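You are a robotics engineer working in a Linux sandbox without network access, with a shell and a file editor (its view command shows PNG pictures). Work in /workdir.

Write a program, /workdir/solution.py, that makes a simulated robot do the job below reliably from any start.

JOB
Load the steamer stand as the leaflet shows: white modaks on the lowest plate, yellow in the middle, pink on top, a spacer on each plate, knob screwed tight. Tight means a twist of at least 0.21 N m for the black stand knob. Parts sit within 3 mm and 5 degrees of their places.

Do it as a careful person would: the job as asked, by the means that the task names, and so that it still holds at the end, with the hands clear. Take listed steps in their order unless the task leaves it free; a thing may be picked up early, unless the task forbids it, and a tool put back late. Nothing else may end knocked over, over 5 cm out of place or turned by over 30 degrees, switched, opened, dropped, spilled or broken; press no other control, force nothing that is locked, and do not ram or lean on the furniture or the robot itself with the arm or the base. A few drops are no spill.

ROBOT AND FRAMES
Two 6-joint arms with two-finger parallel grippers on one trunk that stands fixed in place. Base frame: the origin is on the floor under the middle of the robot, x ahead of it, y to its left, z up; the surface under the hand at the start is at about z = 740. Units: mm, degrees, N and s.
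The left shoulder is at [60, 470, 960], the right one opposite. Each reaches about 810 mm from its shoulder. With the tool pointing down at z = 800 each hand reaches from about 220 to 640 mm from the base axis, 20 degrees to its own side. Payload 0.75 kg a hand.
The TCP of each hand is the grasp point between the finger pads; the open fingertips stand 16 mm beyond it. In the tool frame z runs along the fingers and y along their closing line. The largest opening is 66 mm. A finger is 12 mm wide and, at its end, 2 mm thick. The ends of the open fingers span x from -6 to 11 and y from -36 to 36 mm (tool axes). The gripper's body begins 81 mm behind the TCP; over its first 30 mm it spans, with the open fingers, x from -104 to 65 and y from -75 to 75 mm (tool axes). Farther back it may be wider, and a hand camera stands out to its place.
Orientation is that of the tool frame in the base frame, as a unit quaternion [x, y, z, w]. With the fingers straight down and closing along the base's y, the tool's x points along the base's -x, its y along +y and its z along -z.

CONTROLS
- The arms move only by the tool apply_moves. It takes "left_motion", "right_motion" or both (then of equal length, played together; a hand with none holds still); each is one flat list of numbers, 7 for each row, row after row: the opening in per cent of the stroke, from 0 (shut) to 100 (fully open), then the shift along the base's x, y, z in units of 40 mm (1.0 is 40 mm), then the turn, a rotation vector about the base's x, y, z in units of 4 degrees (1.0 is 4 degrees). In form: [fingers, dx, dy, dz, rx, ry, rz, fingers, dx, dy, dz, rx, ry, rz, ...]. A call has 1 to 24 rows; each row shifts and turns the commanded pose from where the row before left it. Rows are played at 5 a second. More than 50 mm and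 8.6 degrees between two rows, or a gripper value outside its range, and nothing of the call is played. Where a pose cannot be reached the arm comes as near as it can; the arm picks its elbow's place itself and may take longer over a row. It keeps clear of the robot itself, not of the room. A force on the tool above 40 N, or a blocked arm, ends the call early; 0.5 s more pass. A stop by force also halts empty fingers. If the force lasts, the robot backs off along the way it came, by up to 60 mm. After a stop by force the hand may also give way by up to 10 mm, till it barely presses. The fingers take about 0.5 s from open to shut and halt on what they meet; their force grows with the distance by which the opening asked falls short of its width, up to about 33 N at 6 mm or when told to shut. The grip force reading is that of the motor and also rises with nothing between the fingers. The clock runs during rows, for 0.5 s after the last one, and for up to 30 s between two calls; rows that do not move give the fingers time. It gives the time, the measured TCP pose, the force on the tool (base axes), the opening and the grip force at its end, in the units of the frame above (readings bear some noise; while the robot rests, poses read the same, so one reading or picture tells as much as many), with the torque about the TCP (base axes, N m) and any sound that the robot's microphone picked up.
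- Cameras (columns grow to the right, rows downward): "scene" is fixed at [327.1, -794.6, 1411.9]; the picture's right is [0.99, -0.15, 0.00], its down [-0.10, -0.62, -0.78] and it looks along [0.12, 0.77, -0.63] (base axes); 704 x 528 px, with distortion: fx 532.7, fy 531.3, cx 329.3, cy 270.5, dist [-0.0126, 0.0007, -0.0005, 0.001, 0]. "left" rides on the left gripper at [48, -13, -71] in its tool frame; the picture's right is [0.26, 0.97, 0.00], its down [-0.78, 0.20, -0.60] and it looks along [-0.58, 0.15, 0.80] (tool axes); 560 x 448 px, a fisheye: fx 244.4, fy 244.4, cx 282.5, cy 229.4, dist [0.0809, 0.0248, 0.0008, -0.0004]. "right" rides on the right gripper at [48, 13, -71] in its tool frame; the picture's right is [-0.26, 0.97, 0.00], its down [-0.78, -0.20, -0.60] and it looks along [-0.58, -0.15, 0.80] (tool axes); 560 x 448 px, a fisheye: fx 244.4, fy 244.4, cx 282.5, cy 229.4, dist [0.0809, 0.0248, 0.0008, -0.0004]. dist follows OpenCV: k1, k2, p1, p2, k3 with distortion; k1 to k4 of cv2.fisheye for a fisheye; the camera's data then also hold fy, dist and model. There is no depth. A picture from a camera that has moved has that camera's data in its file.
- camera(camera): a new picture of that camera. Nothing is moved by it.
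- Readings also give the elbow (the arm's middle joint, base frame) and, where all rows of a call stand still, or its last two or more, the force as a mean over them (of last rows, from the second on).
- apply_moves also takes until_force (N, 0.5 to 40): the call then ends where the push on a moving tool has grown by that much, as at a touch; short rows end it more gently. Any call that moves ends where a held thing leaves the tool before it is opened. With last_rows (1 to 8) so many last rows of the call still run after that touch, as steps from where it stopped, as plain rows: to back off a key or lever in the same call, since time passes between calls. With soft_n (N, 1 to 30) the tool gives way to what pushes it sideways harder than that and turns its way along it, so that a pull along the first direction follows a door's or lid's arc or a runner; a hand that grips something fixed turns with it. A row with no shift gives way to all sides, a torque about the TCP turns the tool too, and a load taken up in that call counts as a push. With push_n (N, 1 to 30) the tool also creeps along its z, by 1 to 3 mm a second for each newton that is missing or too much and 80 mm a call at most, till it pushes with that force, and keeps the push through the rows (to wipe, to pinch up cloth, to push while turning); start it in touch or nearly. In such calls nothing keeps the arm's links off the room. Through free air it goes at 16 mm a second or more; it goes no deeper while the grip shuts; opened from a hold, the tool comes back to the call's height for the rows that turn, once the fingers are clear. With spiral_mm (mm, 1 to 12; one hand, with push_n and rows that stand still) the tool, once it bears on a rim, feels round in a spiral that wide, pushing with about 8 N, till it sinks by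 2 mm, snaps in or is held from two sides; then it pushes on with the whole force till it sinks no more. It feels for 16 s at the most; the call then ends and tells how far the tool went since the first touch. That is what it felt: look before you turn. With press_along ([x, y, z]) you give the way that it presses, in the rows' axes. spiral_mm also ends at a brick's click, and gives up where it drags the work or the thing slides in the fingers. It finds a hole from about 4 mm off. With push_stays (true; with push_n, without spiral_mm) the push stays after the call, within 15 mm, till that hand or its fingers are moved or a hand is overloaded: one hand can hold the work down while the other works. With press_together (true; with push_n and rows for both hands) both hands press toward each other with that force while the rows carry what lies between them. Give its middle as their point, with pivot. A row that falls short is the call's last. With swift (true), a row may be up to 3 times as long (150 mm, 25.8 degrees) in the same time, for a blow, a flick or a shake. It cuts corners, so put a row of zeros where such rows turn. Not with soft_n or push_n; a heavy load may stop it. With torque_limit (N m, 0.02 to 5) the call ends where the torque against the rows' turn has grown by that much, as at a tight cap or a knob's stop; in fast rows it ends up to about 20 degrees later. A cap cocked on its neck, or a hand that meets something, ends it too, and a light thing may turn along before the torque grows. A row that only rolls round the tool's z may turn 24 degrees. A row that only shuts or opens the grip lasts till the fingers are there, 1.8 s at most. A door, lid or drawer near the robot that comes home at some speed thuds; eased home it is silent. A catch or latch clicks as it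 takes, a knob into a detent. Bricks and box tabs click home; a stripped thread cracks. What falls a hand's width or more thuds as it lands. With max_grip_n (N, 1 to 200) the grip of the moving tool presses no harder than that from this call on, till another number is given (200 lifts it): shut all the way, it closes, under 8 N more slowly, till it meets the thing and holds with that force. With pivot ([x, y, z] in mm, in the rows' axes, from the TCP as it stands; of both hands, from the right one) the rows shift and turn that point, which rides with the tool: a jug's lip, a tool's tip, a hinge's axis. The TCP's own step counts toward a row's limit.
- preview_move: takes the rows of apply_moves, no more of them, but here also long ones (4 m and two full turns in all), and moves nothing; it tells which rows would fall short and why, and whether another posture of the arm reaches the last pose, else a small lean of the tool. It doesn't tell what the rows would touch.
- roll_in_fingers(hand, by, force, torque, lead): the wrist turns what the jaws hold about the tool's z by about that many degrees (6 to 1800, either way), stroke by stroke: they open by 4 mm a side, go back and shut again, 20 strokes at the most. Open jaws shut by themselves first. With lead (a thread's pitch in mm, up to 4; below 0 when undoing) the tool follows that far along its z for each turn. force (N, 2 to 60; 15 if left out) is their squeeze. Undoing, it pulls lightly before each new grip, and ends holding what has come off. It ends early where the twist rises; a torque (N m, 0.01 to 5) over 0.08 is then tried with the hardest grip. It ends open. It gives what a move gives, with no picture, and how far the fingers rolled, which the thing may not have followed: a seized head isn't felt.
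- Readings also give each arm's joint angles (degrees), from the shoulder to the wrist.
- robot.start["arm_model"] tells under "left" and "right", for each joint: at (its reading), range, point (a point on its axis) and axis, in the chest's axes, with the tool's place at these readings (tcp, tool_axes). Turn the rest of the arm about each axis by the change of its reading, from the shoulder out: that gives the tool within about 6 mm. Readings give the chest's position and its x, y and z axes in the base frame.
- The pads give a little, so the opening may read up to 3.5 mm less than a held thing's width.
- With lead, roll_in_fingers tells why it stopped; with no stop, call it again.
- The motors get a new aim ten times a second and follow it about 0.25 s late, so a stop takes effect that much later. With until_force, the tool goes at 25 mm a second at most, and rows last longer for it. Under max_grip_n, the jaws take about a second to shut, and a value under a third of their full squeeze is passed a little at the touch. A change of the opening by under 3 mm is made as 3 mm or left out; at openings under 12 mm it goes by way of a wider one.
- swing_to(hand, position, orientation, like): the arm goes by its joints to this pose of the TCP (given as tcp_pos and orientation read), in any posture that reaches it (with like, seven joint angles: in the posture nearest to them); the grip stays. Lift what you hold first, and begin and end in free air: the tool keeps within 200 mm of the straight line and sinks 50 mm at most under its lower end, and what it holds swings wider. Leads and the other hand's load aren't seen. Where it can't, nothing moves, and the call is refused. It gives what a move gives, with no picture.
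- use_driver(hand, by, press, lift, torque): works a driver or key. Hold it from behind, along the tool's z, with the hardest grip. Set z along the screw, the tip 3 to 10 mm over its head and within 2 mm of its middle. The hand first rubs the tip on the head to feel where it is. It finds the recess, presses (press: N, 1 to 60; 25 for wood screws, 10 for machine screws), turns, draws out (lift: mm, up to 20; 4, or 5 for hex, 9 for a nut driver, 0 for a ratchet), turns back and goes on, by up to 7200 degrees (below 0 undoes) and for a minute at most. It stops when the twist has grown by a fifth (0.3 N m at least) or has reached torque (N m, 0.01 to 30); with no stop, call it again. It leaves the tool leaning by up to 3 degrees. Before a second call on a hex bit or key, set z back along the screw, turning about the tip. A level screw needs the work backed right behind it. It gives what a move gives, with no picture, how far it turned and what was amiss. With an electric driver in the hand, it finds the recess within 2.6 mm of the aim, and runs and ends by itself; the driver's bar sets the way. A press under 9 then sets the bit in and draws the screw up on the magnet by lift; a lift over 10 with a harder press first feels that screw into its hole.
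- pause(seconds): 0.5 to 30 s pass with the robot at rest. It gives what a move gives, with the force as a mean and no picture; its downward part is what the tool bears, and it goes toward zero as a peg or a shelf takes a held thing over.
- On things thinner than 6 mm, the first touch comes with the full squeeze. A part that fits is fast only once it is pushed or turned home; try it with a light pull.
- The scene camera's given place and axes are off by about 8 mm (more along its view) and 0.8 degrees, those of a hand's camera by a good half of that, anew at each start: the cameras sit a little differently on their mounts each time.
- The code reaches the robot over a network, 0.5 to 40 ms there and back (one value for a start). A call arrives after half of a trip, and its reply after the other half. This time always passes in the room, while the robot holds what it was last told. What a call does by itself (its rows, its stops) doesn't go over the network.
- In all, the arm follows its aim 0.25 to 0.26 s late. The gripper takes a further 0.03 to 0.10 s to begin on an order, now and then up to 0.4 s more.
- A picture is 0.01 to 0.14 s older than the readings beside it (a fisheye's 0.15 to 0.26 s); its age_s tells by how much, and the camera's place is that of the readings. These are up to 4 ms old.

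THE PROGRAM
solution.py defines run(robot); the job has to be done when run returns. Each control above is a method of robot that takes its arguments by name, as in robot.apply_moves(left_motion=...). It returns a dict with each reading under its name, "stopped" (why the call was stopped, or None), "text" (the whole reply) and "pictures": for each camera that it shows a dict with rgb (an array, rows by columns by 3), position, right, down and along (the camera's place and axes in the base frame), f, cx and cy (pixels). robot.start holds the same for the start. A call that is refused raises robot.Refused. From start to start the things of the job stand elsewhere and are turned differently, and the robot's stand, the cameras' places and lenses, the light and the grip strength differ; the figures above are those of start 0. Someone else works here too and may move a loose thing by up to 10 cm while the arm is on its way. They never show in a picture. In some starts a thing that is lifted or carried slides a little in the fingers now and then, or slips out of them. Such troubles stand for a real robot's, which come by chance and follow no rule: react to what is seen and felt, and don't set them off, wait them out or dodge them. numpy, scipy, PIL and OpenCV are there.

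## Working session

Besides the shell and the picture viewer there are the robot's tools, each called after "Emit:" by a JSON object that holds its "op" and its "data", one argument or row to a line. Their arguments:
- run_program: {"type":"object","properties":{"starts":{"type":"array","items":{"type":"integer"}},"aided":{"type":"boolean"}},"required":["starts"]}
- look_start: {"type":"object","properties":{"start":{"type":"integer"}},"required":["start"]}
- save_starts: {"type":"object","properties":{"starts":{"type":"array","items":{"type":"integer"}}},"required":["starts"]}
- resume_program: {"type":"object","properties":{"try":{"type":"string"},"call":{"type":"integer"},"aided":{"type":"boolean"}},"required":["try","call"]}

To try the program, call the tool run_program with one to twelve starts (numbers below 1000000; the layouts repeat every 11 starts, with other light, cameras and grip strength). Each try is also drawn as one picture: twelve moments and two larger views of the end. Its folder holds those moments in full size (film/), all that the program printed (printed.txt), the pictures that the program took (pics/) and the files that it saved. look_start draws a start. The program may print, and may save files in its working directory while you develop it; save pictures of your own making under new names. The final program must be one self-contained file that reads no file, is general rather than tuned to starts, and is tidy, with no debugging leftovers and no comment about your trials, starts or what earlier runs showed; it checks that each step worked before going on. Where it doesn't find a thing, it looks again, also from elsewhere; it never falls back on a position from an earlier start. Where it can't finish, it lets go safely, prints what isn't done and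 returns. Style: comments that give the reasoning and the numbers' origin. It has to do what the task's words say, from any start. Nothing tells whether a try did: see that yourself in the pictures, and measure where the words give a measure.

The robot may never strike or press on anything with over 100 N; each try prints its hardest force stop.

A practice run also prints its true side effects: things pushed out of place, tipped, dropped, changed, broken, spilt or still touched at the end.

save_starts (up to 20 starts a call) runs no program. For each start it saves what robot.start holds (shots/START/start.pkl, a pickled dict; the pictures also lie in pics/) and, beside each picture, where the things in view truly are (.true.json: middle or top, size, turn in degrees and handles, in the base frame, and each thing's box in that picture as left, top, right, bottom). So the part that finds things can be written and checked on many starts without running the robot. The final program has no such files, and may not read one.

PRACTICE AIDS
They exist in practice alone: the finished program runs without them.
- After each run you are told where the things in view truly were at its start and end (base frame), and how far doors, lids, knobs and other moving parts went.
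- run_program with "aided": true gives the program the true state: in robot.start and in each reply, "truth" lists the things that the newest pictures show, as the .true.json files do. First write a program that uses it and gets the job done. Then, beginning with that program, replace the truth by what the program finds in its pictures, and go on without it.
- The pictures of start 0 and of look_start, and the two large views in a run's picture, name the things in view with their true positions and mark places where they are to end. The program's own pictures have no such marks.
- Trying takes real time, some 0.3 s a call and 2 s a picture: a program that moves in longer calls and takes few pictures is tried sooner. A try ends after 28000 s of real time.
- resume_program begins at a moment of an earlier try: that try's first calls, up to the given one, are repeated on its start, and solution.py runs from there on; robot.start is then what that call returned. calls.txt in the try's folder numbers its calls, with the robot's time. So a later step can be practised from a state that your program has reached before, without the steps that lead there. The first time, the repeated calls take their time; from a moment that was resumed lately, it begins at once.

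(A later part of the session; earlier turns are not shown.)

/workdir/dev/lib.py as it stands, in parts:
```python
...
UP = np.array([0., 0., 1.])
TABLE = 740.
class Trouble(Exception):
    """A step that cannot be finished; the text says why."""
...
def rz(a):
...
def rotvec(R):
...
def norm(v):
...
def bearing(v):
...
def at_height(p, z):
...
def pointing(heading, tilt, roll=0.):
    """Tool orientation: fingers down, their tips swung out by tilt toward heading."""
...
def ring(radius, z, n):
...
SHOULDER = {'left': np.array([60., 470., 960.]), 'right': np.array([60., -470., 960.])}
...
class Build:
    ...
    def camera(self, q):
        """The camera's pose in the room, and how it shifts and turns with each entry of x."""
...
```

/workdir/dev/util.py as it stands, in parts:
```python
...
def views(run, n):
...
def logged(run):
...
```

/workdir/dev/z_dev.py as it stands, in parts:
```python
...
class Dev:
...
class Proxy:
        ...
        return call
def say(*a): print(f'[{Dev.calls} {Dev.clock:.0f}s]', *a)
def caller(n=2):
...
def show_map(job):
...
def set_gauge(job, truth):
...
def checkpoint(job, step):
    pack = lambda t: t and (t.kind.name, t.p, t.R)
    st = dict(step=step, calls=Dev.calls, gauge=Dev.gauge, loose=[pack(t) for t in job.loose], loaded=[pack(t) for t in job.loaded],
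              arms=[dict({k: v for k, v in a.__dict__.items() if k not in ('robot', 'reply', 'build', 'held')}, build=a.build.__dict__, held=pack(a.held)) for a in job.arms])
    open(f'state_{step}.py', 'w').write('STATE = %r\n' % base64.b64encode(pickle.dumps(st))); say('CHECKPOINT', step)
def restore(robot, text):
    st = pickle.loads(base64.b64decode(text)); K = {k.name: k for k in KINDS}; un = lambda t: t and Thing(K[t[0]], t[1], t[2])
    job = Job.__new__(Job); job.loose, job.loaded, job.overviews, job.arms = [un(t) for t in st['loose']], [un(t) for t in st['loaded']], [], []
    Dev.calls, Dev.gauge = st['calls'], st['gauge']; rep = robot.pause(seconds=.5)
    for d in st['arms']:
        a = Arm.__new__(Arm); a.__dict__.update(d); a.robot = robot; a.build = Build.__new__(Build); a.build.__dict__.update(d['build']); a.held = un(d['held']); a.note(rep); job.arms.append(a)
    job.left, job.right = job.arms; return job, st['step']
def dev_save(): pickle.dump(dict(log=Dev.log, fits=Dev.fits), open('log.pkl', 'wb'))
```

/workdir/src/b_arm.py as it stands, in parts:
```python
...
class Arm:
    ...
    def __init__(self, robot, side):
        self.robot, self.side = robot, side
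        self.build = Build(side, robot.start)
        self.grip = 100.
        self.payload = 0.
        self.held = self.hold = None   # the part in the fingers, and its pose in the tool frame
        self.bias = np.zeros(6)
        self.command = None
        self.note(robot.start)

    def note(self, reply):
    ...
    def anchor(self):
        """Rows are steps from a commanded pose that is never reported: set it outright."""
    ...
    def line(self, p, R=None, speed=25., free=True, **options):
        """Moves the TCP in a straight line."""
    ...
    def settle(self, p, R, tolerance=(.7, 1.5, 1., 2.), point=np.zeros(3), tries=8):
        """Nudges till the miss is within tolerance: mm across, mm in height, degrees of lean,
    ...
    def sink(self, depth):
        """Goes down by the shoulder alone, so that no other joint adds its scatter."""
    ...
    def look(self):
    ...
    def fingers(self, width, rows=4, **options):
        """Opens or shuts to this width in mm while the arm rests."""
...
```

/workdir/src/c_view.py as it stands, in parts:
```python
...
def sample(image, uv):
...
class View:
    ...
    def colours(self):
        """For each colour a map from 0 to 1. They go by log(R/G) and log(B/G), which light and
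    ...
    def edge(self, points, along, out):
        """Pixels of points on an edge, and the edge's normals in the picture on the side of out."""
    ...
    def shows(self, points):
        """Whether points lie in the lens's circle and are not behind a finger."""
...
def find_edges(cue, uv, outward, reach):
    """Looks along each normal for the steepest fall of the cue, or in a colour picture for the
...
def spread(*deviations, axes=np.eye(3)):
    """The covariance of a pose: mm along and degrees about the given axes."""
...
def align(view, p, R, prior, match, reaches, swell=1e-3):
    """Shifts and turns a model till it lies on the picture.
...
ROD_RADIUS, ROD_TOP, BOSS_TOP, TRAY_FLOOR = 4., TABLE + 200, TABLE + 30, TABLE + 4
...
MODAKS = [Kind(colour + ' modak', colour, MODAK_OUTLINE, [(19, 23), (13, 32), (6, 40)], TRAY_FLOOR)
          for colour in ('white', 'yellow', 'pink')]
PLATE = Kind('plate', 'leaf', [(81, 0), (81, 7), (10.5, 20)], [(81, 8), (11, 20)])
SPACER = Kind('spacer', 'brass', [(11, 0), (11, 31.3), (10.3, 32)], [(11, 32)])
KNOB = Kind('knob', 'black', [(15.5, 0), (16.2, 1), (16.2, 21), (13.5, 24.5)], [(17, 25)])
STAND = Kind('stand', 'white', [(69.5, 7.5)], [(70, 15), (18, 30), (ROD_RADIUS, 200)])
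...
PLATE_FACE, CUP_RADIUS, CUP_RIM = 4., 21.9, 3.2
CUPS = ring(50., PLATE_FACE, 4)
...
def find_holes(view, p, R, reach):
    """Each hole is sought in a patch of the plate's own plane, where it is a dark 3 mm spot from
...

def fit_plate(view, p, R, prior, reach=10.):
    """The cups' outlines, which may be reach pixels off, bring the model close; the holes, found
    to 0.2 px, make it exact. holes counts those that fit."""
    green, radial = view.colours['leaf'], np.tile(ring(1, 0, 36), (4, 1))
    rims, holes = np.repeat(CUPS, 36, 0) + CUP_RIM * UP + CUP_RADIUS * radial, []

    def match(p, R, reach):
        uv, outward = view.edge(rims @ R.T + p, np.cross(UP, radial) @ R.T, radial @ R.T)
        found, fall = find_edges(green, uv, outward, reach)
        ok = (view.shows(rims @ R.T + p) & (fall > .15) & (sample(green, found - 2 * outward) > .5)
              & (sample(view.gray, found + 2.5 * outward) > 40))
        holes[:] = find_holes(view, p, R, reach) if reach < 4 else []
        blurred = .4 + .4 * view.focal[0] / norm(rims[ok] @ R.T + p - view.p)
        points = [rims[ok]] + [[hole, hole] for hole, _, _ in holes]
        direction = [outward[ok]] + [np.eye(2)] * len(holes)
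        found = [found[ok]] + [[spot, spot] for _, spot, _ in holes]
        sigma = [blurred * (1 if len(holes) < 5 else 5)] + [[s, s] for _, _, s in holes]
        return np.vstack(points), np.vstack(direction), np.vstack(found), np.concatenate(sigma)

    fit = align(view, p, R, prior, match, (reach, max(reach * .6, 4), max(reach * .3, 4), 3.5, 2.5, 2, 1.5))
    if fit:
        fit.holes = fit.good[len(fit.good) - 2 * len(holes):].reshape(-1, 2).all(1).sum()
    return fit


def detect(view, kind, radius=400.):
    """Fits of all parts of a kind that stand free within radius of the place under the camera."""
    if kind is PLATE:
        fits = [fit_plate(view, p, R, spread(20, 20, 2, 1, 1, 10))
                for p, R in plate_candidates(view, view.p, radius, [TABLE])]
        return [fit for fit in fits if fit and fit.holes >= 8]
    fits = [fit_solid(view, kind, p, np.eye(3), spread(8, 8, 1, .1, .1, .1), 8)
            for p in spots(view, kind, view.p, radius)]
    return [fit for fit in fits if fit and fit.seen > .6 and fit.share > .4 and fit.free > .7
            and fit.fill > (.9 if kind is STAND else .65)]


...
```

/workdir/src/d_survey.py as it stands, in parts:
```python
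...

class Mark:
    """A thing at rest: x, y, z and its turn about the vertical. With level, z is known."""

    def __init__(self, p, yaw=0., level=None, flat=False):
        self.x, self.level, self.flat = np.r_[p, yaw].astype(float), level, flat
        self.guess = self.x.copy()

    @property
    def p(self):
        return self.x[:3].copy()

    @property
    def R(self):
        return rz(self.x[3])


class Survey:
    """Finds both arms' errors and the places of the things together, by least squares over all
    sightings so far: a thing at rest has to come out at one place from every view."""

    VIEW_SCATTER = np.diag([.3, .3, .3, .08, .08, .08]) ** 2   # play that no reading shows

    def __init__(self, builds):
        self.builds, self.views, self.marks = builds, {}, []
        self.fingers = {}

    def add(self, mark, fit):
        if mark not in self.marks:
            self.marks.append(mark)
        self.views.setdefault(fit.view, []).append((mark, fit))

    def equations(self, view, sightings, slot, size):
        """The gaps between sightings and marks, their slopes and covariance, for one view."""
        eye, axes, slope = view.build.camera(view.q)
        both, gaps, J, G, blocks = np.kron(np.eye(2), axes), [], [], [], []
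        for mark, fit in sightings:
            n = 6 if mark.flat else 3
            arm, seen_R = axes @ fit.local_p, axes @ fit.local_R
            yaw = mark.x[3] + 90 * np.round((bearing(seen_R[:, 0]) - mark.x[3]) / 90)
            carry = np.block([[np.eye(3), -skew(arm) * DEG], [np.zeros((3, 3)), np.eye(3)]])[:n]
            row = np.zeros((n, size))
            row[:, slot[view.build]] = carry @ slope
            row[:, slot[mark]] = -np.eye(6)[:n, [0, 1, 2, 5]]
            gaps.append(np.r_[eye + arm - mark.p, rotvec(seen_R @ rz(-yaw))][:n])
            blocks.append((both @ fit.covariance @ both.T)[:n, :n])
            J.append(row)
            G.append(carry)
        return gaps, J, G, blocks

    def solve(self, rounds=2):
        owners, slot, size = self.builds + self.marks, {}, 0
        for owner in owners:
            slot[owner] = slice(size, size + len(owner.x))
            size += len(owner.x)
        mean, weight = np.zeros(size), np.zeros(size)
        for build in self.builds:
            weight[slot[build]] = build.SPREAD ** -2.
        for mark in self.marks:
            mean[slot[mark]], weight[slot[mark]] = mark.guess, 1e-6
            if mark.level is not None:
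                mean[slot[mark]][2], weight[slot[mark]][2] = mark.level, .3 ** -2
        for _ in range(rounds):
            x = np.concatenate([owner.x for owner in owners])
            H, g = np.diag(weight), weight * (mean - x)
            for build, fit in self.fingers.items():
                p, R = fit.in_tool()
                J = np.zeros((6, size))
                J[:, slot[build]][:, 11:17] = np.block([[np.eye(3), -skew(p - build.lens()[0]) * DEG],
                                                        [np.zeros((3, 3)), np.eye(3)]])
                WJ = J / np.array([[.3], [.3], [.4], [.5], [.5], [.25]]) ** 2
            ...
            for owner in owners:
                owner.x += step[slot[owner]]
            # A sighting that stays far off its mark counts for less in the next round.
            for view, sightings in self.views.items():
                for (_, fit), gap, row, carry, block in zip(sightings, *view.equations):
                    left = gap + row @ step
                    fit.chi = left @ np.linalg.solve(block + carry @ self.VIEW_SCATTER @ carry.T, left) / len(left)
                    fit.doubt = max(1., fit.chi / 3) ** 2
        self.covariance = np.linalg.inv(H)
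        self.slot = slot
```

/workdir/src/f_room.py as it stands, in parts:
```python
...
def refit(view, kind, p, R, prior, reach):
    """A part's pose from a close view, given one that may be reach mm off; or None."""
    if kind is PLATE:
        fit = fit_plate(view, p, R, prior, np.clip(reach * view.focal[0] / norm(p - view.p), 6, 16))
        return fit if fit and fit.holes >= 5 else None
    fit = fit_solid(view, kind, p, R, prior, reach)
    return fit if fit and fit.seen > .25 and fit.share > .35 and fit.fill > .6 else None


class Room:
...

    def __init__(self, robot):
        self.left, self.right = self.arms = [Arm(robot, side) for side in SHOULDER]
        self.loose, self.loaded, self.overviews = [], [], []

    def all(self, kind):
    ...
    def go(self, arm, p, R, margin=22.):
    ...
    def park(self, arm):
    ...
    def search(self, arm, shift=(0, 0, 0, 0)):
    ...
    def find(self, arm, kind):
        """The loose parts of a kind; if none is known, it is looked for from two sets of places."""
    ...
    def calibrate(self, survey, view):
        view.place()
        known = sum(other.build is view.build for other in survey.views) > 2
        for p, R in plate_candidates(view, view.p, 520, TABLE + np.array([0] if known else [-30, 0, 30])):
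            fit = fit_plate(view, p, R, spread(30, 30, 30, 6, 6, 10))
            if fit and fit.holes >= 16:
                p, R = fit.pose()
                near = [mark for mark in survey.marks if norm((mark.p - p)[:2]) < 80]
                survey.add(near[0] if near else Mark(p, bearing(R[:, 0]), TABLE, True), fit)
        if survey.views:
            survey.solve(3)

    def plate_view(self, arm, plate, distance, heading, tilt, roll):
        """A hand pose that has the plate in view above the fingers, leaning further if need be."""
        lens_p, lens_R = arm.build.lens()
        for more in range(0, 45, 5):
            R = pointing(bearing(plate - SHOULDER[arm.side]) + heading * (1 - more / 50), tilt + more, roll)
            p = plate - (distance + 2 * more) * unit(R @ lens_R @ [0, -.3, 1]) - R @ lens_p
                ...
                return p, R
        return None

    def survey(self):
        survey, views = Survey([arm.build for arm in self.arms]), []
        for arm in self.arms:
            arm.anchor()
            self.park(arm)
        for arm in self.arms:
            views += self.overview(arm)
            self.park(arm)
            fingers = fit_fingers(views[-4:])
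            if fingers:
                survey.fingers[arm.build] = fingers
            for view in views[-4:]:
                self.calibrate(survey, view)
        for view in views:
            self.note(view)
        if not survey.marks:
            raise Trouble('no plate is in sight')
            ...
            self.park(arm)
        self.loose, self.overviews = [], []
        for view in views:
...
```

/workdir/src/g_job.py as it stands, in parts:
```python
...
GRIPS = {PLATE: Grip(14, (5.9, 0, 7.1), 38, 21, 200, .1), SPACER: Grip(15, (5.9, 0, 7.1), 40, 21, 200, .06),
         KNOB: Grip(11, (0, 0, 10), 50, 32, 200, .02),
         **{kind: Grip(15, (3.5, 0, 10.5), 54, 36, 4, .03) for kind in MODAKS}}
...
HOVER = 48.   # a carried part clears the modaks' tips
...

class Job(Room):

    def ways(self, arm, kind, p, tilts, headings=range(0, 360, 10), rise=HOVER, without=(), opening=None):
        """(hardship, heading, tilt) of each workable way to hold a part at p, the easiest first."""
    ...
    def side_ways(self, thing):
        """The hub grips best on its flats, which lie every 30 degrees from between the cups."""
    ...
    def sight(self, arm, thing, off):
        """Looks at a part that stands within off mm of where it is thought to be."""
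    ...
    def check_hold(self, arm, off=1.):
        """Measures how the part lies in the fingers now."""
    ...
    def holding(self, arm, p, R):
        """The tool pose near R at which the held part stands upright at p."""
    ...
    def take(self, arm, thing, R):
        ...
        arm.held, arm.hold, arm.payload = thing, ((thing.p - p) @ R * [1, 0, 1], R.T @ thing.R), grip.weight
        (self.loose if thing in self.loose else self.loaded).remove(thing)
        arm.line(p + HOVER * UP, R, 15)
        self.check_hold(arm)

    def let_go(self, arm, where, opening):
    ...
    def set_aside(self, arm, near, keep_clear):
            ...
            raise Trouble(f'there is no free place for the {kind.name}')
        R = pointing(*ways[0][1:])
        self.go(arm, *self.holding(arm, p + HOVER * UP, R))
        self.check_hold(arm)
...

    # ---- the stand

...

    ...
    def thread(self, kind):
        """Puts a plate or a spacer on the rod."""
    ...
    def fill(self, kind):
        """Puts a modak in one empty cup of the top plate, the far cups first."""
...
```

View /workdir/v/m.png

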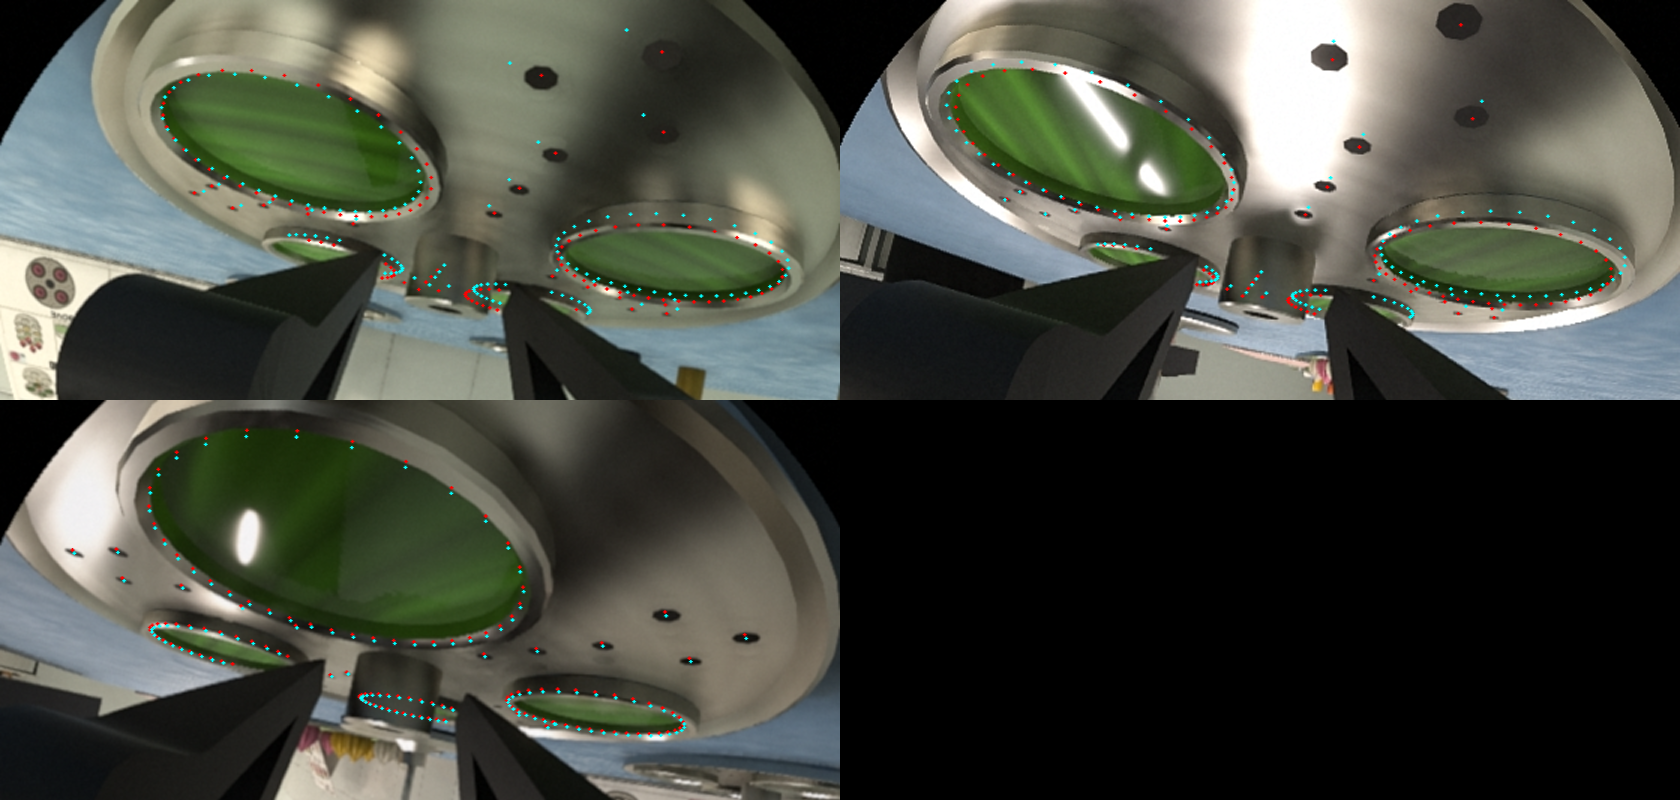

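```bash
cd /workdir; python3 - <<'E'
s=open('src/c_view.py').read()
a=s.index('def fit_plate('); b=s.index('def detect(')
s=s[:a]+'''def fit_plate(view, p, R, prior, reach=10., by_cups=True):
    """The cups' outlines, which may be reach pixels off, bring the model close; the holes, found
    to 0.2 px, make it exact. holes counts those that fit. In a flat view the steel rings mirror
    the leaves and mislead; from a good guess the holes alone then do better."""
    green, radial = view.colours['leaf'], np.tile(ring(1, 0, 36), (4, 1))
    rims, holes = np.repeat(CUPS, 36, 0) + CUP_RIM * UP + CUP_RADIUS * radial, []

    def match(p, R, reach):
        uv, outward = view.edge(rims @ R.T + p, np.cross(UP, radial) @ R.T, radial @ R.T)
        found, fall = find_edges(green, uv, outward, reach)
        ok = (view.shows(rims @ R.T + p) & (fall > .15) & (sample(green, found - 2 * outward) > .5)
              & (sample(view.gray, found + 2.5 * outward) > 40) & (by_cups or reach < 4))
        holes[:] = find_holes(view, p, R, reach) if reach < 4 or not by_cups else []
        blurred = .4 + .4 * view.focal[0] / norm(rims[ok] @ R.T + p - view.p)
        points = [rims[ok]] + [[hole, hole] for hole, _, _ in holes]
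        direction = [outward[ok]] + [np.eye(2)] * len(holes)
        found = [found[ok]] + [[spot, spot] for _, spot, _ in holes]
        sigma = [blurred * (1 if len(holes) < 5 else 5)] + [[s, s] for _, _, s in holes]
        return np.vstack(points), np.vstack(direction), np.vstack(found), np.concatenate(sigma)

    fit = align(view, p, R, prior, match, (reach, max(reach * .6, 4), max(reach * .3, 4), 3.5, 2.5, 2, 1.5))
    if fit:
        fit.holes = fit.good[len(fit.good) - 2 * len(holes):].reshape(-1, 2).all(1).sum()
    return fit


'''+s[b:]
open('src/c_view.py','w').write(s)

s=open('src/f_room.py').read()
s=s.replace('''        fit = fit_plate(view, p, R, prior, np.clip(reach * view.focal[0] / norm(p - view.p), 6, 16))
        return fit if fit and fit.holes >= 5 else None
''','''        pixels = np.clip(reach * view.focal[0] / norm(p - view.p), 6, 16)
        fits = [fit_plate(view, p, R, prior, *way) for way in ((5, False), (min(pixels, 12), False), (pixels, True))]
        return max((fit for fit in fits if fit and fit.holes >= 5), key=lambda fit: fit.holes, default=None)
''')
a=s.index("            if fit and fit.holes >= 16:"); b=s.index("    def plate_view")
s=s[:a]+'''            if fit and fit.holes >= 16:
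                survey.add(fit)
        if view in survey.views:
            survey.solve(3)
            survey.split_moved(view)

'''+s[b:]
a=s.index("        for arm in self.arms:\n            plates = sorted"); b=s.index("        self.loose, self.overviews = [], []")
s=s[:a]+'''        for arm in self.arms:
            wanted = [(0, 230, 0, 10, 0), (0, 220, 35, 35, 0), (0, 220, -35, 35, 0),
                      (0, 240, 0, 15, 90), (0, 240, 0, 15, -90), (0, 240, 0, 20, 150)]
            for rank, *wish in wanted + [(1, 200, 0, 30, 0), (2, 200, 0, 30, 0)] * (arm is self.left):
                plates = sorted((plate.p for plate in self.all(PLATE)), key=lambda p: norm(p - SHOULDER[arm.side]))
                pose = rank < len(plates) and self.plate_view(arm, plates[rank], *wish)
                if pose:
                    self.go(arm, *pose, 35)
                    views.append(arm.look())
                    self.calibrate(survey, views[-1])
                    self.note(views[-1])
            self.park(arm)
'''+s[b:]
open('src/f_room.py','w').write(s)

s=open('src/d_survey.py').read()
a=s.index('class Mark:'); b=s.index('class Survey:')
s=s[:a]+'''class Mark:
    """A plate at rest on the table: x, y, z and its turn about the vertical."""

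    def __init__(self, fit):
        p, R = fit.pose()
        self.x = np.array([p[0], p[1], TABLE, bearing(R[:, 0])])
        self.guess = self.x.copy()


'''+s[b:]
s=s.replace('''places of the things together, by least squares over all
    sightings so far: a thing at rest''','''places of the plates together, by least squares over all
    sightings so far: a plate at rest''')
s=s.replace('''    def add(self, mark, fit):
        if mark not in self.marks:
            self.marks.append(mark)
        self.views.setdefault(fit.view, []).append((mark, fit))
''','''    def add(self, fit, within=80.):
        p = fit.pose()[0]
        mark = min(self.marks, key=lambda mark: norm(mark.x[:2] - p[:2]), default=None)
        if mark is None or norm(mark.x[:2] - p[:2]) >= within:
            mark = Mark(fit)
            self.marks.append(mark)
        self.views.setdefault(fit.view, []).append((mark, fit))

    def split_moved(self, view):
        """A plate that does not fit its mark at all has been moved, and gets a new one."""
        for mark, fit in [sighting for sighting in self.views[view] if sighting[1].chi > 40]:
            self.views[view].remove((mark, fit))
            fit.doubt = 1.
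            self.add(fit, 0)
            self.solve(3)
''')
s=s.replace("            n = 6 if mark.flat else 3\n","").replace("np.eye(3)]])[:n]\n            row = np.zeros((n, size))","np.eye(3)]])\n            row = np.zeros((6, size))")
s=s.replace("-np.eye(6)[:n, [0, 1, 2, 5]]","-np.eye(6)[:, [0, 1, 2, 5]]").replace("np.r_[eye + arm - mark.p, rotvec(seen_R @ rz(-yaw))][:n]","np.r_[eye + arm - mark.x[:3], rotvec(seen_R @ rz(-yaw))]").replace("(both @ fit.covariance @ both.T)[:n, :n]","both @ fit.covariance @ both.T")
s=s.replace('''            mean[slot[mark]], weight[slot[mark]] = mark.guess, 1e-6
            if mark.level is not None:
                mean[slot[mark]][2], weight[slot[mark]][2] = mark.level, .3 ** -2
''','''            mean[slot[mark]], weight[slot[mark]] = mark.guess, np.array([1e3, 1e3, .3, 1e3]) ** -2
''')
s=s.replace('''        self.covariance = np.linalg.inv(H)
        self.slot = slot
''','')
open('src/d_survey.py','w').write(s)

s=open('src/g_job.py').read()
s=s.replace('''        (self.loose if thing in self.loose else self.loaded).remove(thing)
''','''        arm.origin = thing.p, R, self.loose if thing in self.loose else self.loaded
        arm.origin[2].remove(thing)
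''')
a=s.index("        R = pointing(*ways[0][1:])\n        self.go(arm, *self.holding(arm, p + HOVER"); b=s.index("    # ---- the stand")
s=s[:a]+'''        self.set_down(arm, p, pointing(*ways[0][1:]), self.loose)

    def set_down(self, arm, p, R, where):
        self.go(arm, *self.holding(arm, p + HOVER * UP, R), 15)
        arm.line(*self.holding(arm, p + 4 * UP, R), 15)
        arm.sink((arm.pose()[0] - self.holding(arm, p, R)[0])[2] + 1)
        thing = self.let_go(arm, where, GRIPS[arm.held.kind].opening)
        arm.line(arm.pose()[0] + HOVER * UP)
        self.sight(arm, thing, 3)

    def recover(self):
        """After a mishap: puts back what is still held, draws the hands clear and looks round."""
        for arm in self.arms:
            if arm.pose()[0][2] > self.OVERVIEW_HEIGHT - 15 and not arm.held:
                continue
            if arm.held and arm.fingers(0, 3) < GRIPS[arm.held.kind].width - 6:
                arm.held, arm.payload = None, 0.
            if not arm.held:
                arm.fingers(max(arm.opening + 10, 47))
            p = arm.pose()[0]
            on_rod = any(norm((p - stand.p)[:2]) < 15 for stand in self.all(STAND))
            arm.line(at_height(p, max(p[2] + 20, ROD_TOP + 50)) if on_rod else p + 40 * UP, speed=10, free=False)
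            arm.anchor()
            if arm.held:
                self.set_down(arm, *arm.origin)
            self.search(arm)
            self.park(arm)

'''+s[b:]
s+='''
    # ---- the knob

    def screw_knob(self):
        arm, plate = self.left, [thing for thing in self.loaded if thing.kind is PLATE][-1]
        knob = self.find(arm, KNOB)[0]
        ups = self.side_ways(knob)
        downs = self.ways(arm, KNOB, at_height(plate.p, ROD_TOP), [0], rise=15, without=self.all(STAND) + self.loaded)
        if not ups or not downs:
            raise Trouble('the knob is out of reach')
        self.take(arm, knob, pointing(*ups[0][1:]))
        R = pointing(*downs[0][1:])

        def at(z):
            return self.holding(arm, at_height(plate.p, z), R)

        self.go(arm, *at(ROD_TOP + 15), 12)
        for off in 3, 1:
            fit = refit(self.check_hold(arm), PLATE, plate.p, plate.R, spread(off, off, off, .7, .7, off), off + 3)
            if not fit:
                raise Trouble('the plate is not where it was')
            plate.p, plate.R = fit.pose()
            arm.line(*at(ROD_TOP + 4), 8)
            arm.settle(*at(ROD_TOP + 3.5), (.4, 1.5, .8, 3), arm.hold[0], 14)
        arm.sink(6)
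        arm.sink(4)
        for _ in range(4):
            reply = arm.note(self.robot.roll_in_fingers(hand='left', by=1800, force=15, torque=.32, lead=1.25))
            say(arm.pose()[0], arm.q, arm.opening); arm.look()
            if 'twist' in reply['text']: break
'''
s=s.replace("class Job(Room):\n","class Job(Room):\n")
open('src/g_job.py','w').write(s)
s=open('src/f_room.py').read()
s=s.replace("    def __init__(self, robot):\n","    def __init__(self, robot):\n        self.robot = robot\n")
open('src/f_room.py','w').write(s)
s=open('src/b_arm.py').read()
s=s.replace("        self.held = self.hold = None   # the part in the fingers, and its pose in the tool frame\n","        # The part in the fingers, its pose in the tool frame, and where and how it was taken.\n        self.held = self.hold = self.origin = None\n")
open('src/b_arm.py','w').write(s)
s=open('dev/z_dev.py').read()
s=s.replace("def say(*a): print(f'[{Dev.calls} {Dev.clock:.0f}s]', *a)","TRACE = open('trace.txt', 'w')\ndef say(*a): print(f'[{Dev.calls} {Dev.clock:.0f}s]', *a, file=TRACE, flush=True)")
s=s.replace("if k not in ('robot', 'reply', 'build', 'held')","if k not in ('robot', 'reply', 'build', 'held', 'origin')").replace("job = Job.__new__(Job); ","job = Job.__new__(Job); job.robot = robot; ")
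open('dev/z_dev.py','w').write(s)
E
cat > dev/e9.py <<'E'
def run(robot):
    robot = Proxy(robot); job, first = restore(robot, STATE) if 'STATE' in globals() else (Job(robot), 0)
    def survey():
        S = job.survey(); show_map(job); set_gauge(job, sum((e['truth'] for e in Dev.log), []))
        say('chi', np.percentile([f.chi for L in S.views.values() for m, f in L], [50, 75, 90, 100]), len(S.marks), [a.build in S.fingers for a in job.arms])
    steps = [survey, job.bring_stand]
    for kind in MODAKS: steps += [lambda: job.thread(PLATE), lambda: job.thread(SPACER), lambda: job.park(job.left)] + [lambda kind=kind: job.fill(kind)] * 4 + [lambda: job.park(job.right)]
    steps += [job.screw_knob]
    try:
        for k, step in list(enumerate(steps))[first:LAST]:
            for n in range(3):
                try: step(); break
                except Trouble as e:
                    say('TROUBLE', e); print(k, Dev.calls, e); robot.camera(camera='scene')
                    if n == 2: raise
                    job.recover()
            checkpoint(job, k + 1)
    except Exception: traceback.print_exc(file=TRACE); print('FAILED', traceback.format_exc().split('\n')[-2]); robot.camera(camera='scene')
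    finally: dev_save(); TRACE.flush()
LAST = 10
E
./build.sh dev/z_dev.py dev/e9.py; cat > dev/t24.py <<'E'
from util import *
for run in ('013_start0','013_start5','013_start1'):
    V,F=logged(run)
    for v,kind,p,R,prior,reach,tag in F:
        if kind is PLATE: t=time.time(); f=refit(v,kind,p,R,prior,reach); print(run,f and (f.holes,f.pose()[0]-p,rotvec(f.pose()[1]@R.T)),'%.2f'%(time.time()-t))
    print([(n,[t['centre'][:2] for t in v.truth if 'plate' in t['name'] and t['centre'][0]<560]) for n,v in V.items()][:8])
E
cd dev; python3 t24.py
```

```text
013_start0 (np.int64(17), array([-1.37, -0.96, -0.33]), array([-0.18,  0.12, -0.13])) 0.15
013_start0 (np.int64(10), array([0.1 , 0.05, 0.24]), array([ 0.05,  0.06, -0.02])) 0.16
[(6, [[435.0, 147.0]]), (8, [[435.0, 147.0]]), (10, [[435.0, 147.0]]), (12, [[435.0, 147.0]]), (15, [[435.0, 147.0]]), (17, [[435.0, 147.0]]), (19, [[435.0, 147.0]]), (21, [[435.0, 147.0]])]
013_start5 (np.int64(18), array([ 0.87,  0.52, -0.19]), array([-0.03,  0.08,  0.01])) 0.14
013_start5 (np.int64(9), array([-0.25,  0.36,  0.15]), array([ 0.05, -0.02,  0.03])) 0.15
[(6, [[513.0, 245.0]]), (8, [[513.0, 245.0]]), (10, [[513.0, 245.0]]), (12, [[513.0, 245.0]]), (15, [[513.0, 245.0]]), (17, [[513.0, 245.0]]), (19, [[513.0, 245.0]]), (21, [[513.0, 245.0]])]
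013_start1 (np.int64(17), array([ 2.01,  1.66, -0.25]), array([-0.02, -0.02, -0.17])) 0.13
013_start1 (np.int64(10), array([0.46, 0.1 , 0.47]), array([ 0.01, -0.08,  0.31])) 0.14
[(6, [[461.0, 67.0]]), (8, [[461.0, 67.0]]), (10, [[461.0, 67.0]]), (12, [[461.0, 67.0]]), (15, [[461.0, 67.0]]), (17, [[461.0, 67.0]]), (19, [[461.0, 67.0]]), (21, [[461.0, 67.0]])]
```

Emit:
{"op": "run_program", "data": {
  "starts": [0,1,5],
  "aided": true
}}

```text
start 0: the program ran to its end; ended at 433 s after 198 calls; force stops 0; side effects: none; picture: runs/014_start0/film.png
truly, at the start (base frame, mm): steamer stand foot middle [551.0, -63.0, 840.0], turned -96.0 degrees; steamer plate middle [435.0, 147.0, 750.0], turned -78.0 degrees; brass spacer middle [369.0, 281.0, 756.0], turned -13.0 degrees; white modak middle [387.0, -437.0, 764.0], turned 1.0 degrees; white modak middle [345.0, -300.0, 764.0], turned -73.0 degrees; white modak middle [551.0, -236.0, 764.0], turned -100.0 degrees; white modak middle [573.0, -305.0, 764.0], turned -63.0 degrees; steamer plate middle [692.0, 129.0, 750.0], turned -85.0 degrees; brass spacer middle [506.0, 394.0, 756.0], turned 106.0 degrees; yellow modak middle [594.0, -374.0, 764.0], turned -26.0 degrees; yellow modak middle [504.0, -326.0, 764.0], turned -174.0 degrees; yellow modak middle [456.0, -416.0, 764.0], turned 112.0 degrees; yellow modak middle [483.0, -257.0, 764.0], turned 149.0 degrees; steamer plate middle [681.0, 376.0, 750.0], turned 145.0 degrees; brass spacer middle [302.0, 220.0, 756.0], turned 136.0 degrees; pink modak middle [414.0, -278.0, 764.0], turned 38.0 degrees
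truly, at the end (base frame, mm): steamer stand foot middle [310.0, -7.0, 840.0], turned -77.0 degrees; steamer plate middle [310.0, -7.0, 780.0], turned 155.0 degrees; brass spacer middle [310.0, -6.0, 806.0], turned 14.0 degrees; white modak middle [387.0, -437.0, 764.0], turned 1.0 degrees; white modak middle [345.0, -300.0, 764.0], turned -73.0 degrees; white modak middle [358.0, 11.0, 794.0], turned -60.0 degrees; white modak middle [573.0, -305.0, 764.0], turned -63.0 degrees; steamer plate middle [692.0, 129.0, 750.0], turned -85.0 degrees; brass spacer middle [506.0, 394.0, 756.0], turned 106.0 degrees; yellow modak middle [594.0, -374.0, 764.0], turned -26.0 degrees; yellow modak middle [504.0, -326.0, 764.0], turned -174.0 degrees; yellow modak middle [456.0, -416.0, 764.0], turned 112.0 degrees; yellow modak middle [483.0, -257.0, 764.0], turned 149.0 degrees; steamer plate middle [681.0, 376.0, 750.0], turned 145.0 degrees; pink modak middle [414.0, -278.0, 764.0], turned 38.0 degrees; pink modak middle [435.0, -347.0, 764.0], turned 75.0 degrees
6 164 the white modak is not where it was
6 180 the white modak is not where it was
6 196 the white modak is not where it was
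FAILED <run_path>.Trouble: the white modak is not where it was

start 1: the program ran to its end; ended at 685 s after 335 calls; force stops 0; side effects: none; picture: runs/014_start1/film.png
truly, at the start (base frame, mm): steamer stand foot middle [581.0, -140.0, 840.0], turned -92.0 degrees; steamer plate middle [461.0, 67.0, 750.0], turned -101.0 degrees; brass spacer middle [468.0, 220.0, 756.0], turned 160.0 degrees; white modak middle [446.0, -463.0, 764.0], turned -15.0 degrees; white modak middle [443.0, -319.0, 764.0], turned -89.0 degrees; white modak middle [659.0, -315.0, 764.0], turned -116.0 degrees; white modak middle [660.0, -387.0, 764.0], turned -79.0 degrees; steamer plate middle [671.0, 102.0, 750.0], turned -78.0 degrees; brass spacer middle [377.0, 275.0, 756.0], turned -149.0 degrees; yellow modak middle [662.0, -459.0, 764.0], turned -42.0 degrees; yellow modak middle [588.0, -389.0, 764.0], turned 170.0 degrees; yellow modak middle [518.0, -462.0, 764.0], turned 96.0 degrees; yellow modak middle [587.0, -317.0, 764.0], turned 133.0 degrees; steamer plate middle [666.0, 368.0, 750.0], turned 107.0 degrees; brass spacer middle [519.0, 235.0, 756.0], turned 156.0 degrees; pink modak middle [515.0, -318.0, 764.0], turned 22.0 degrees
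truly, at the end (base frame, mm): steamer stand foot middle [312.0, -7.0, 840.0], turned -65.0 degrees; steamer plate middle [312.0, -7.0, 780.0], turned 157.0 degrees; brass spacer middle [312.0, -7.0, 806.0], turned 55.0 degrees; white modak middle [446.0, -463.0, 764.0], turned -15.0 degrees; white modak middle [443.0, -319.0, 764.0], turned -89.0 degrees; white modak middle [358.0, 12.0, 794.0], turned 32.0 degrees; white modak middle [660.0, -387.0, 764.0], turned -79.0 degrees; steamer plate middle [671.0, 102.0, 750.0], turned -78.0 degrees; brass spacer middle [377.0, 275.0, 756.0], turned -149.0 degrees; yellow modak middle [662.0, -459.0, 764.0], turned -42.0 degrees; yellow modak middle [588.0, -389.0, 764.0], turned 170.0 degrees; yellow modak middle [518.0, -462.0, 764.0], turned 96.0 degrees; yellow modak middle [587.0, -317.0, 764.0], turned 133.0 degrees; steamer plate middle [666.0, 368.0, 750.0], turned 107.0 degrees; brass spacer middle [519.0, 235.0, 756.0], turned 156.0 degrees; pink modak middle [515.0, -318.0, 764.0], turned 22.0 degrees
3 177 the spacer does not go on the rod
5 245 the white modak is not in the fingers as it should be
6 294 the white modak is not where it was
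6 313 the white modak is not where it was
6 333 the white modak is not where it was
FAILED <run_path>.Trouble: the white modak is not where it was

start 5: the program ran to its end; ended at 633 s after 316 calls; force stops 0; side effects: mo white2 is still touched; picture: runs/014_start5/film.png
truly, at the start (base frame, mm): steamer stand foot middle [453.0, 35.0, 840.0], turned -114.0 degrees; steamer plate middle [513.0, 245.0, 750.0], turned -105.0 degrees; brass spacer middle [528.0, 527.0, 756.0], turned -122.0 degrees; white modak middle [474.0, -321.0, 764.0], turned -23.0 degrees; white modak middle [492.0, -178.0, 764.0], turned -97.0 degrees; white modak middle [706.0, -205.0, 764.0], turned -124.0 degrees; white modak middle [697.0, -277.0, 764.0], turned -87.0 degrees; steamer plate middle [737.0, 226.0, 750.0], turned -72.0 degrees; brass spacer middle [535.0, 377.0, 756.0], turned -67.0 degrees; yellow modak middle [688.0, -348.0, 764.0], turned -50.0 degrees; yellow modak middle [626.0, -268.0, 764.0], turned 162.0 degrees; yellow modak middle [545.0, -330.0, 764.0], turned 88.0 degrees; yellow modak middle [635.0, -196.0, 764.0], turned 125.0 degrees; steamer plate middle [773.0, 467.0, 750.0], turned -37.0 degrees; brass spacer middle [374.0, 381.0, 756.0], turned 3.0 degrees; pink modak middle [564.0, -187.0, 764.0], turned 14.0 degrees
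truly, at the end (base frame, mm): steamer stand foot middle [301.0, -1.0, 840.0], turned -102.0 degrees; steamer plate middle [301.0, -2.0, 780.0], turned 66.0 degrees; brass spacer middle [528.0, 527.0, 756.0], turned -122.0 degrees; white modak middle [474.0, -321.0, 764.0], turned -23.0 degrees; white modak middle [493.0, -180.0, 810.0], turned -106.0 degrees; white modak middle [706.0, -205.0, 764.0], turned -124.0 degrees; white modak middle [345.0, 16.0, 794.0], turned 52.0 degrees; steamer plate middle [737.0, 226.0, 750.0], turned -72.0 degrees; brass spacer middle [301.0, -2.0, 806.0], turned 154.0 degrees; yellow modak middle [688.0, -348.0, 764.0], turned -50.0 degrees; yellow modak middle [626.0, -268.0, 764.0], turned 162.0 degrees; yellow modak middle [545.0, -330.0, 764.0], turned 88.0 degrees; yellow modak middle [635.0, -196.0, 764.0], turned 125.0 degrees; steamer plate middle [773.0, 467.0, 750.0], turned -37.0 degrees; brass spacer middle [374.0, 381.0, 756.0], turned 3.0 degrees; pink modak middle [564.0, -187.0, 764.0], turned 14.0 degrees
2 71 the rod is not where it was
5 164 the white modak is not in the fingers as it should be
5 201 the white modak is not in the fingers as it should be
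6 256 the white modak is not in the fingers as it should be
6 286 the white modak is not in the fingers as it should be
6 314 the white modak is not in the fingers as it should be
FAILED <run_path>.Trouble: the white modak is not in the fingers as it should be
```

```bash
cd /workdir; sed -n '/CHECKPOINT 2/,/TROUBLE/p' runs/014_start0/trace.txt | cut -c1-190
```

```text
[70 188s] CHECKPOINT 2
[70 188s] thread plate
[70 188s] locate_rod h-115 t52
[73 194s]    rod -1.77 at -35
[75 197s]    rod -1.72 at -16
[77 199s]    rod -0.78 at 3
[77 199s]  -> locate_rod [309.8  -2.2 740. ]
[77 199s] take left plate [431.4 153.  740. ] h13 t52
[81 209s]    sight<take plate [430.6 151.4 740.4] lean 0.4 d [-0.8 -1.6  0.4 -0.4 -0.1 -0.1] holes 17 | est-true [-0.6 -1.4  0.4] tilt 0
[84 214s]    settle True 2 [-0.1 -0.3 -0.2  0.  -0.   0.7]
[85 214s]    sight<take plate [430.  152.1 740.1] lean 0.3 d [-0.5  0.6 -0.3  0.2  0.3 -0. ] holes 10 | est-true [-1.2 -0.7  0.1] tilt 0
[86 216s]    shut 21.2 32.9 q [ -60.   43.  104.   82.   45. -139.]
[88 219s]    check_hold<take plate [430.4 151.1 788.3] lean 0.9 d [-0.1  0.2 -0.1 -0.1  0.8  0.1] holes 7 hold [17.6  0.2 15.7] | est-true [-0.8 -0.7  0.3] tilt 0
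[91 230s]    check_hold<thread plate [309.   -2.3 963.9] lean 0.6 d [ 0.3  0.2 -0.2 -0.6  0.4 -0.1] holes 8 hold [18.   0.4 15.5] | est-true [ 1.4 -0.1 -0.1] tilt 0
[93 233s]    settle True 1 [ 0.  -0.3 -0.1 -0.3 -0.5 -0.1]
[94 236s]    sink 9.0: 10.4 F [2.3, -2.0, -1.9]
[95 238s]    sink 9.0: 8.4 F [-1.0, 0.4, -3.7]
[97 241s]    check_hold<thread plate [309.3  -2.3 878.6] lean 0.1 d [-0.  0.  0.  0. -0.  0.] holes 8 hold [18.   0.4 15.5] | est-true [0.7 0.9 0.6] tilt 0
[102 252s]    sight<thread plate [310.4  -3.6 770.2] lean 0.2 d [ 0.8 -0.6 -0.4  0.2 -0.3  0.1] holes 20 | est-true [ 1.8 -0.5  0.2] tilt 0
[102 252s] CHECKPOINT 3
[102 252s] thread spacer
[102 252s] locate_rod h-95 t52
[104 256s]    rod 0.17 at -15
[106 258s]    rod 0.04 at 5
[108 261s]    rod 0.27 at 22
[108 261s]  -> locate_rod [310.  -2. 740.]
[108 261s] take left spacer [363.7 285.5 740. ] h-125 t52
[111 267s]    sight<take spacer [363.6 286.1 740. ] lean 0.0 d [-0.1  0.6 -0.   0.   0.   0.1] seen 1.00 share 0.52 fill 0.97 | est-true [ 0.5  0.4 -0. ] tilt 0
[113 270s]    settle True 1 [ 0.4 -0.2 -0.1 -0.3  0.   0.2]
[114 270s]    sight<take spacer [363.1 284.3 739.5] lean 0.3 d [-0.6 -1.8 -0.5  0.2 -0.1 -0.7] seen 1.00 share 0.80 fill 1.00 | est-true [-0.  -1.4 -0.5] tilt 0
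[115 272s]    shut 20.2 33.0 q [ -9.  41. 108. -47.  66. 149.]
[117 275s]    check_hold<take spacer [364.9 285.8 788.5] lean 0.5 d [ 1.4  1.1  0.3 -0.8  0.2 -0.1] seen 0.88 share 0.80 fill 1.00 hold [17.8  0.5 16.9] | est-true [ 0.8 -1.  -0.5] tilt 0
[119 280s]    check_hold<thread spacer [310.8  -2.6 965.8] lean 1.1 d [ 0.1 -0.2 -0.4  1.3  0.4  0.2] seen 0.91 share 0.78 fill 1.00 hold [17.9  0.6 17.4] | est-true [ 1.2 -0.5 -0.2] tilt 1
[120 283s]    settle True 0 [-0.1 -0.2  0.5 -0.3  0.  -0.1]
[121 285s]    sink 9.0: 5.5 F [4.1, -4.8, 1.6]
[122 288s]    sink 9.0: 3.9 F [4.5, -5.7, 0.2]
[123 292s]    sink -21.5: -24.0 F [1.4, -2.4, -0.5]
[124 292s]    check_hold<thread spacer [308.5  -3.1 957.7] lean 1.9 d [ 0.1  0.3  0.1  0.1 -0.  -0. ] seen 0.92 share 0.71 fill 1.00 hold [18.   0.6 17.1] | est-true [ 1.9 -0.9 -0.3] tilt 3
[126 296s]    settle True 1 [ 0.2 -0.1 -1.3  0.6  0.1  0.1]
[127 298s]    sink 9.0: 7.0 F [1.3, -3.7, -1.2]
[128 301s]    sink 9.0: 3.8 F [-0.8, -2.1, -1.3]
[129 305s]    sink -21.1: -22.9 F [0.9, -1.4, -2.2]
[130 305s]    check_hold<thread spacer [309.   -2.6 956.9] lean 1.4 d [ 0.   0.1 -0.1  0.6 -0.1 -0.1] seen 0.92 share 0.75 fill 1.00 hold [18.1  0.7 17. ] | est-true [ 1.4 -0.4 -0.1] tilt 3
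[132 309s]    settle True 1 [ 0.1 -0.1 -0.9  0.   0.2 -0. ]
[133 311s]    sink 9.0: 7.9 F [0.4, -1.0, -1.8]
[134 314s]    sink 9.0: 7.3 F [3.1, -5.1, -0.8]
[136 317s]    check_hold<thread spacer [310.3  -4.1 886.7] lean 1.3 d [ 0.  -0.3 -0.1 -0.5  0.1 -0. ] seen 0.92 share 0.73 fill 1.00 hold [18.   0.7 17.3] | est-true [ 1.7 -0.9 -0.3] tilt 2
[141 327s]    sight<thread spacer [310.   -2.7 790.8] lean 0.5 d [ 0.1  1.   0.2 -0.1  0.   0.4] seen 1.00 share 0.75 fill 0.97 | est-true [ 1.4 -0.6  0.8] tilt 0
[141 327s] CHECKPOINT 4
[142 333s] CHECKPOINT 5
[142 333s] fill white modak
[142 333s] take right white modak [ 554.  -230.4  744. ] h100 t40
[145 340s]    sight<take white modak [ 554.8 -231.3  745.6] lean 0.1 d [ 0.8 -0.9  1.6 -0.1 -0.1  1. ] seen 1.00 share 0.52 fill 1.00 | est-true [ 1.7 -2.9  1.6] tilt 0
[147 344s]    settle True 1 [ 0.2 -0.3 -1.1 -0.1 -0.2 -0.4]
[148 344s]    sight<take white modak [ 554.3 -229.8  746. ] lean 0.1 d [-0.5  1.5  0.5 -0.1  0.1 -0.1] seen 1.00 share 0.37 fill 0.92 | est-true [ 1.1 -1.4  2. ] tilt 0
[149 346s]    shut 33.5 6.7 q [  11.   55.   67.   44.   69. -110.]
[151 349s]    check_hold<take white modak [ 556.3 -230.5  789.2] lean 0.8 d [-0.  -0.4 -2.4  0.5 -0.8  0.5] seen 0.80 share 0.39 fill 0.93 hold [14.   0.1 24.9] | est-true [ 1.1 -1.2 -0.8] t
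[153 353s]    check_hold<fill white modak [357.9  13.1 821.7] lean 0.8 d [-1.2  0.5 -1.   0.2 -0.7  0.3] seen 0.81 share 0.42 fill 0.96 hold [13.6  0.4 26.5] | est-true [ 0.6 -0.5 -1.3] tilt
[153 353s]    see_plate<fill plate [310.   -2.1 770.2] lean 0.3 d [-0.4  1.5 -0.   0.3 -0.2 -0.5] holes 15 | est-true [1.3 1.  0.2] tilt 0
[155 356s]    check_hold<fill white modak [357.5  14.8 781.7] lean 1.8 d [ 0.   0.   0.3 -1.   1.8 -1.3] seen 0.78 share 0.50 fill 0.94 hold [13.5  0.4 26.3] | est-true [ 1.2  0.2 -1.3] tilt
[155 356s]    see_plate<fill plate [310.2  -2.6 769.9] lean 0.4 d [ 0.2 -0.5 -0.4 -0.4 -0.1 -0. ] holes 11 | est-true [ 1.6  0.6 -0.1] tilt 0
[156 358s]    settle True 1 [-0.1  0.5  1.2  0.2 -1.  -1.5]
[160 363s]    sight<fill white modak [359.9  14.3 775.4] lean 1.0 d [ 2.7 -1.5 -0.4 -0.   0.1 -0. ] seen 1.00 share 0.56 fill 1.00 | est-true [ 3.6 -1.3  1.4] tilt 0
[160 363s]    see_plate<fill plate [310.4  -1.9 769.9] lean 0.5 d [ 0.2  0.7  0.1  0.4 -0.2 -0.1] holes 10 | est-true [ 1.8  1.3 -0.1] tilt 0
[160 363s]  -> fill [-2.2  1.9  1. ]
[160 363s] CHECKPOINT 6
[160 363s] fill white modak
[160 363s] take right white modak [ 575.4 -296.1  744. ] h20 t0
[164 372s]    sight<take white modak NO FIT [ 575.4 -296.1  744. ] | est-true [-0.9  0.9  0. ] tilt 0
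[164 372s] TROUBLE the white modak is not where it was
```

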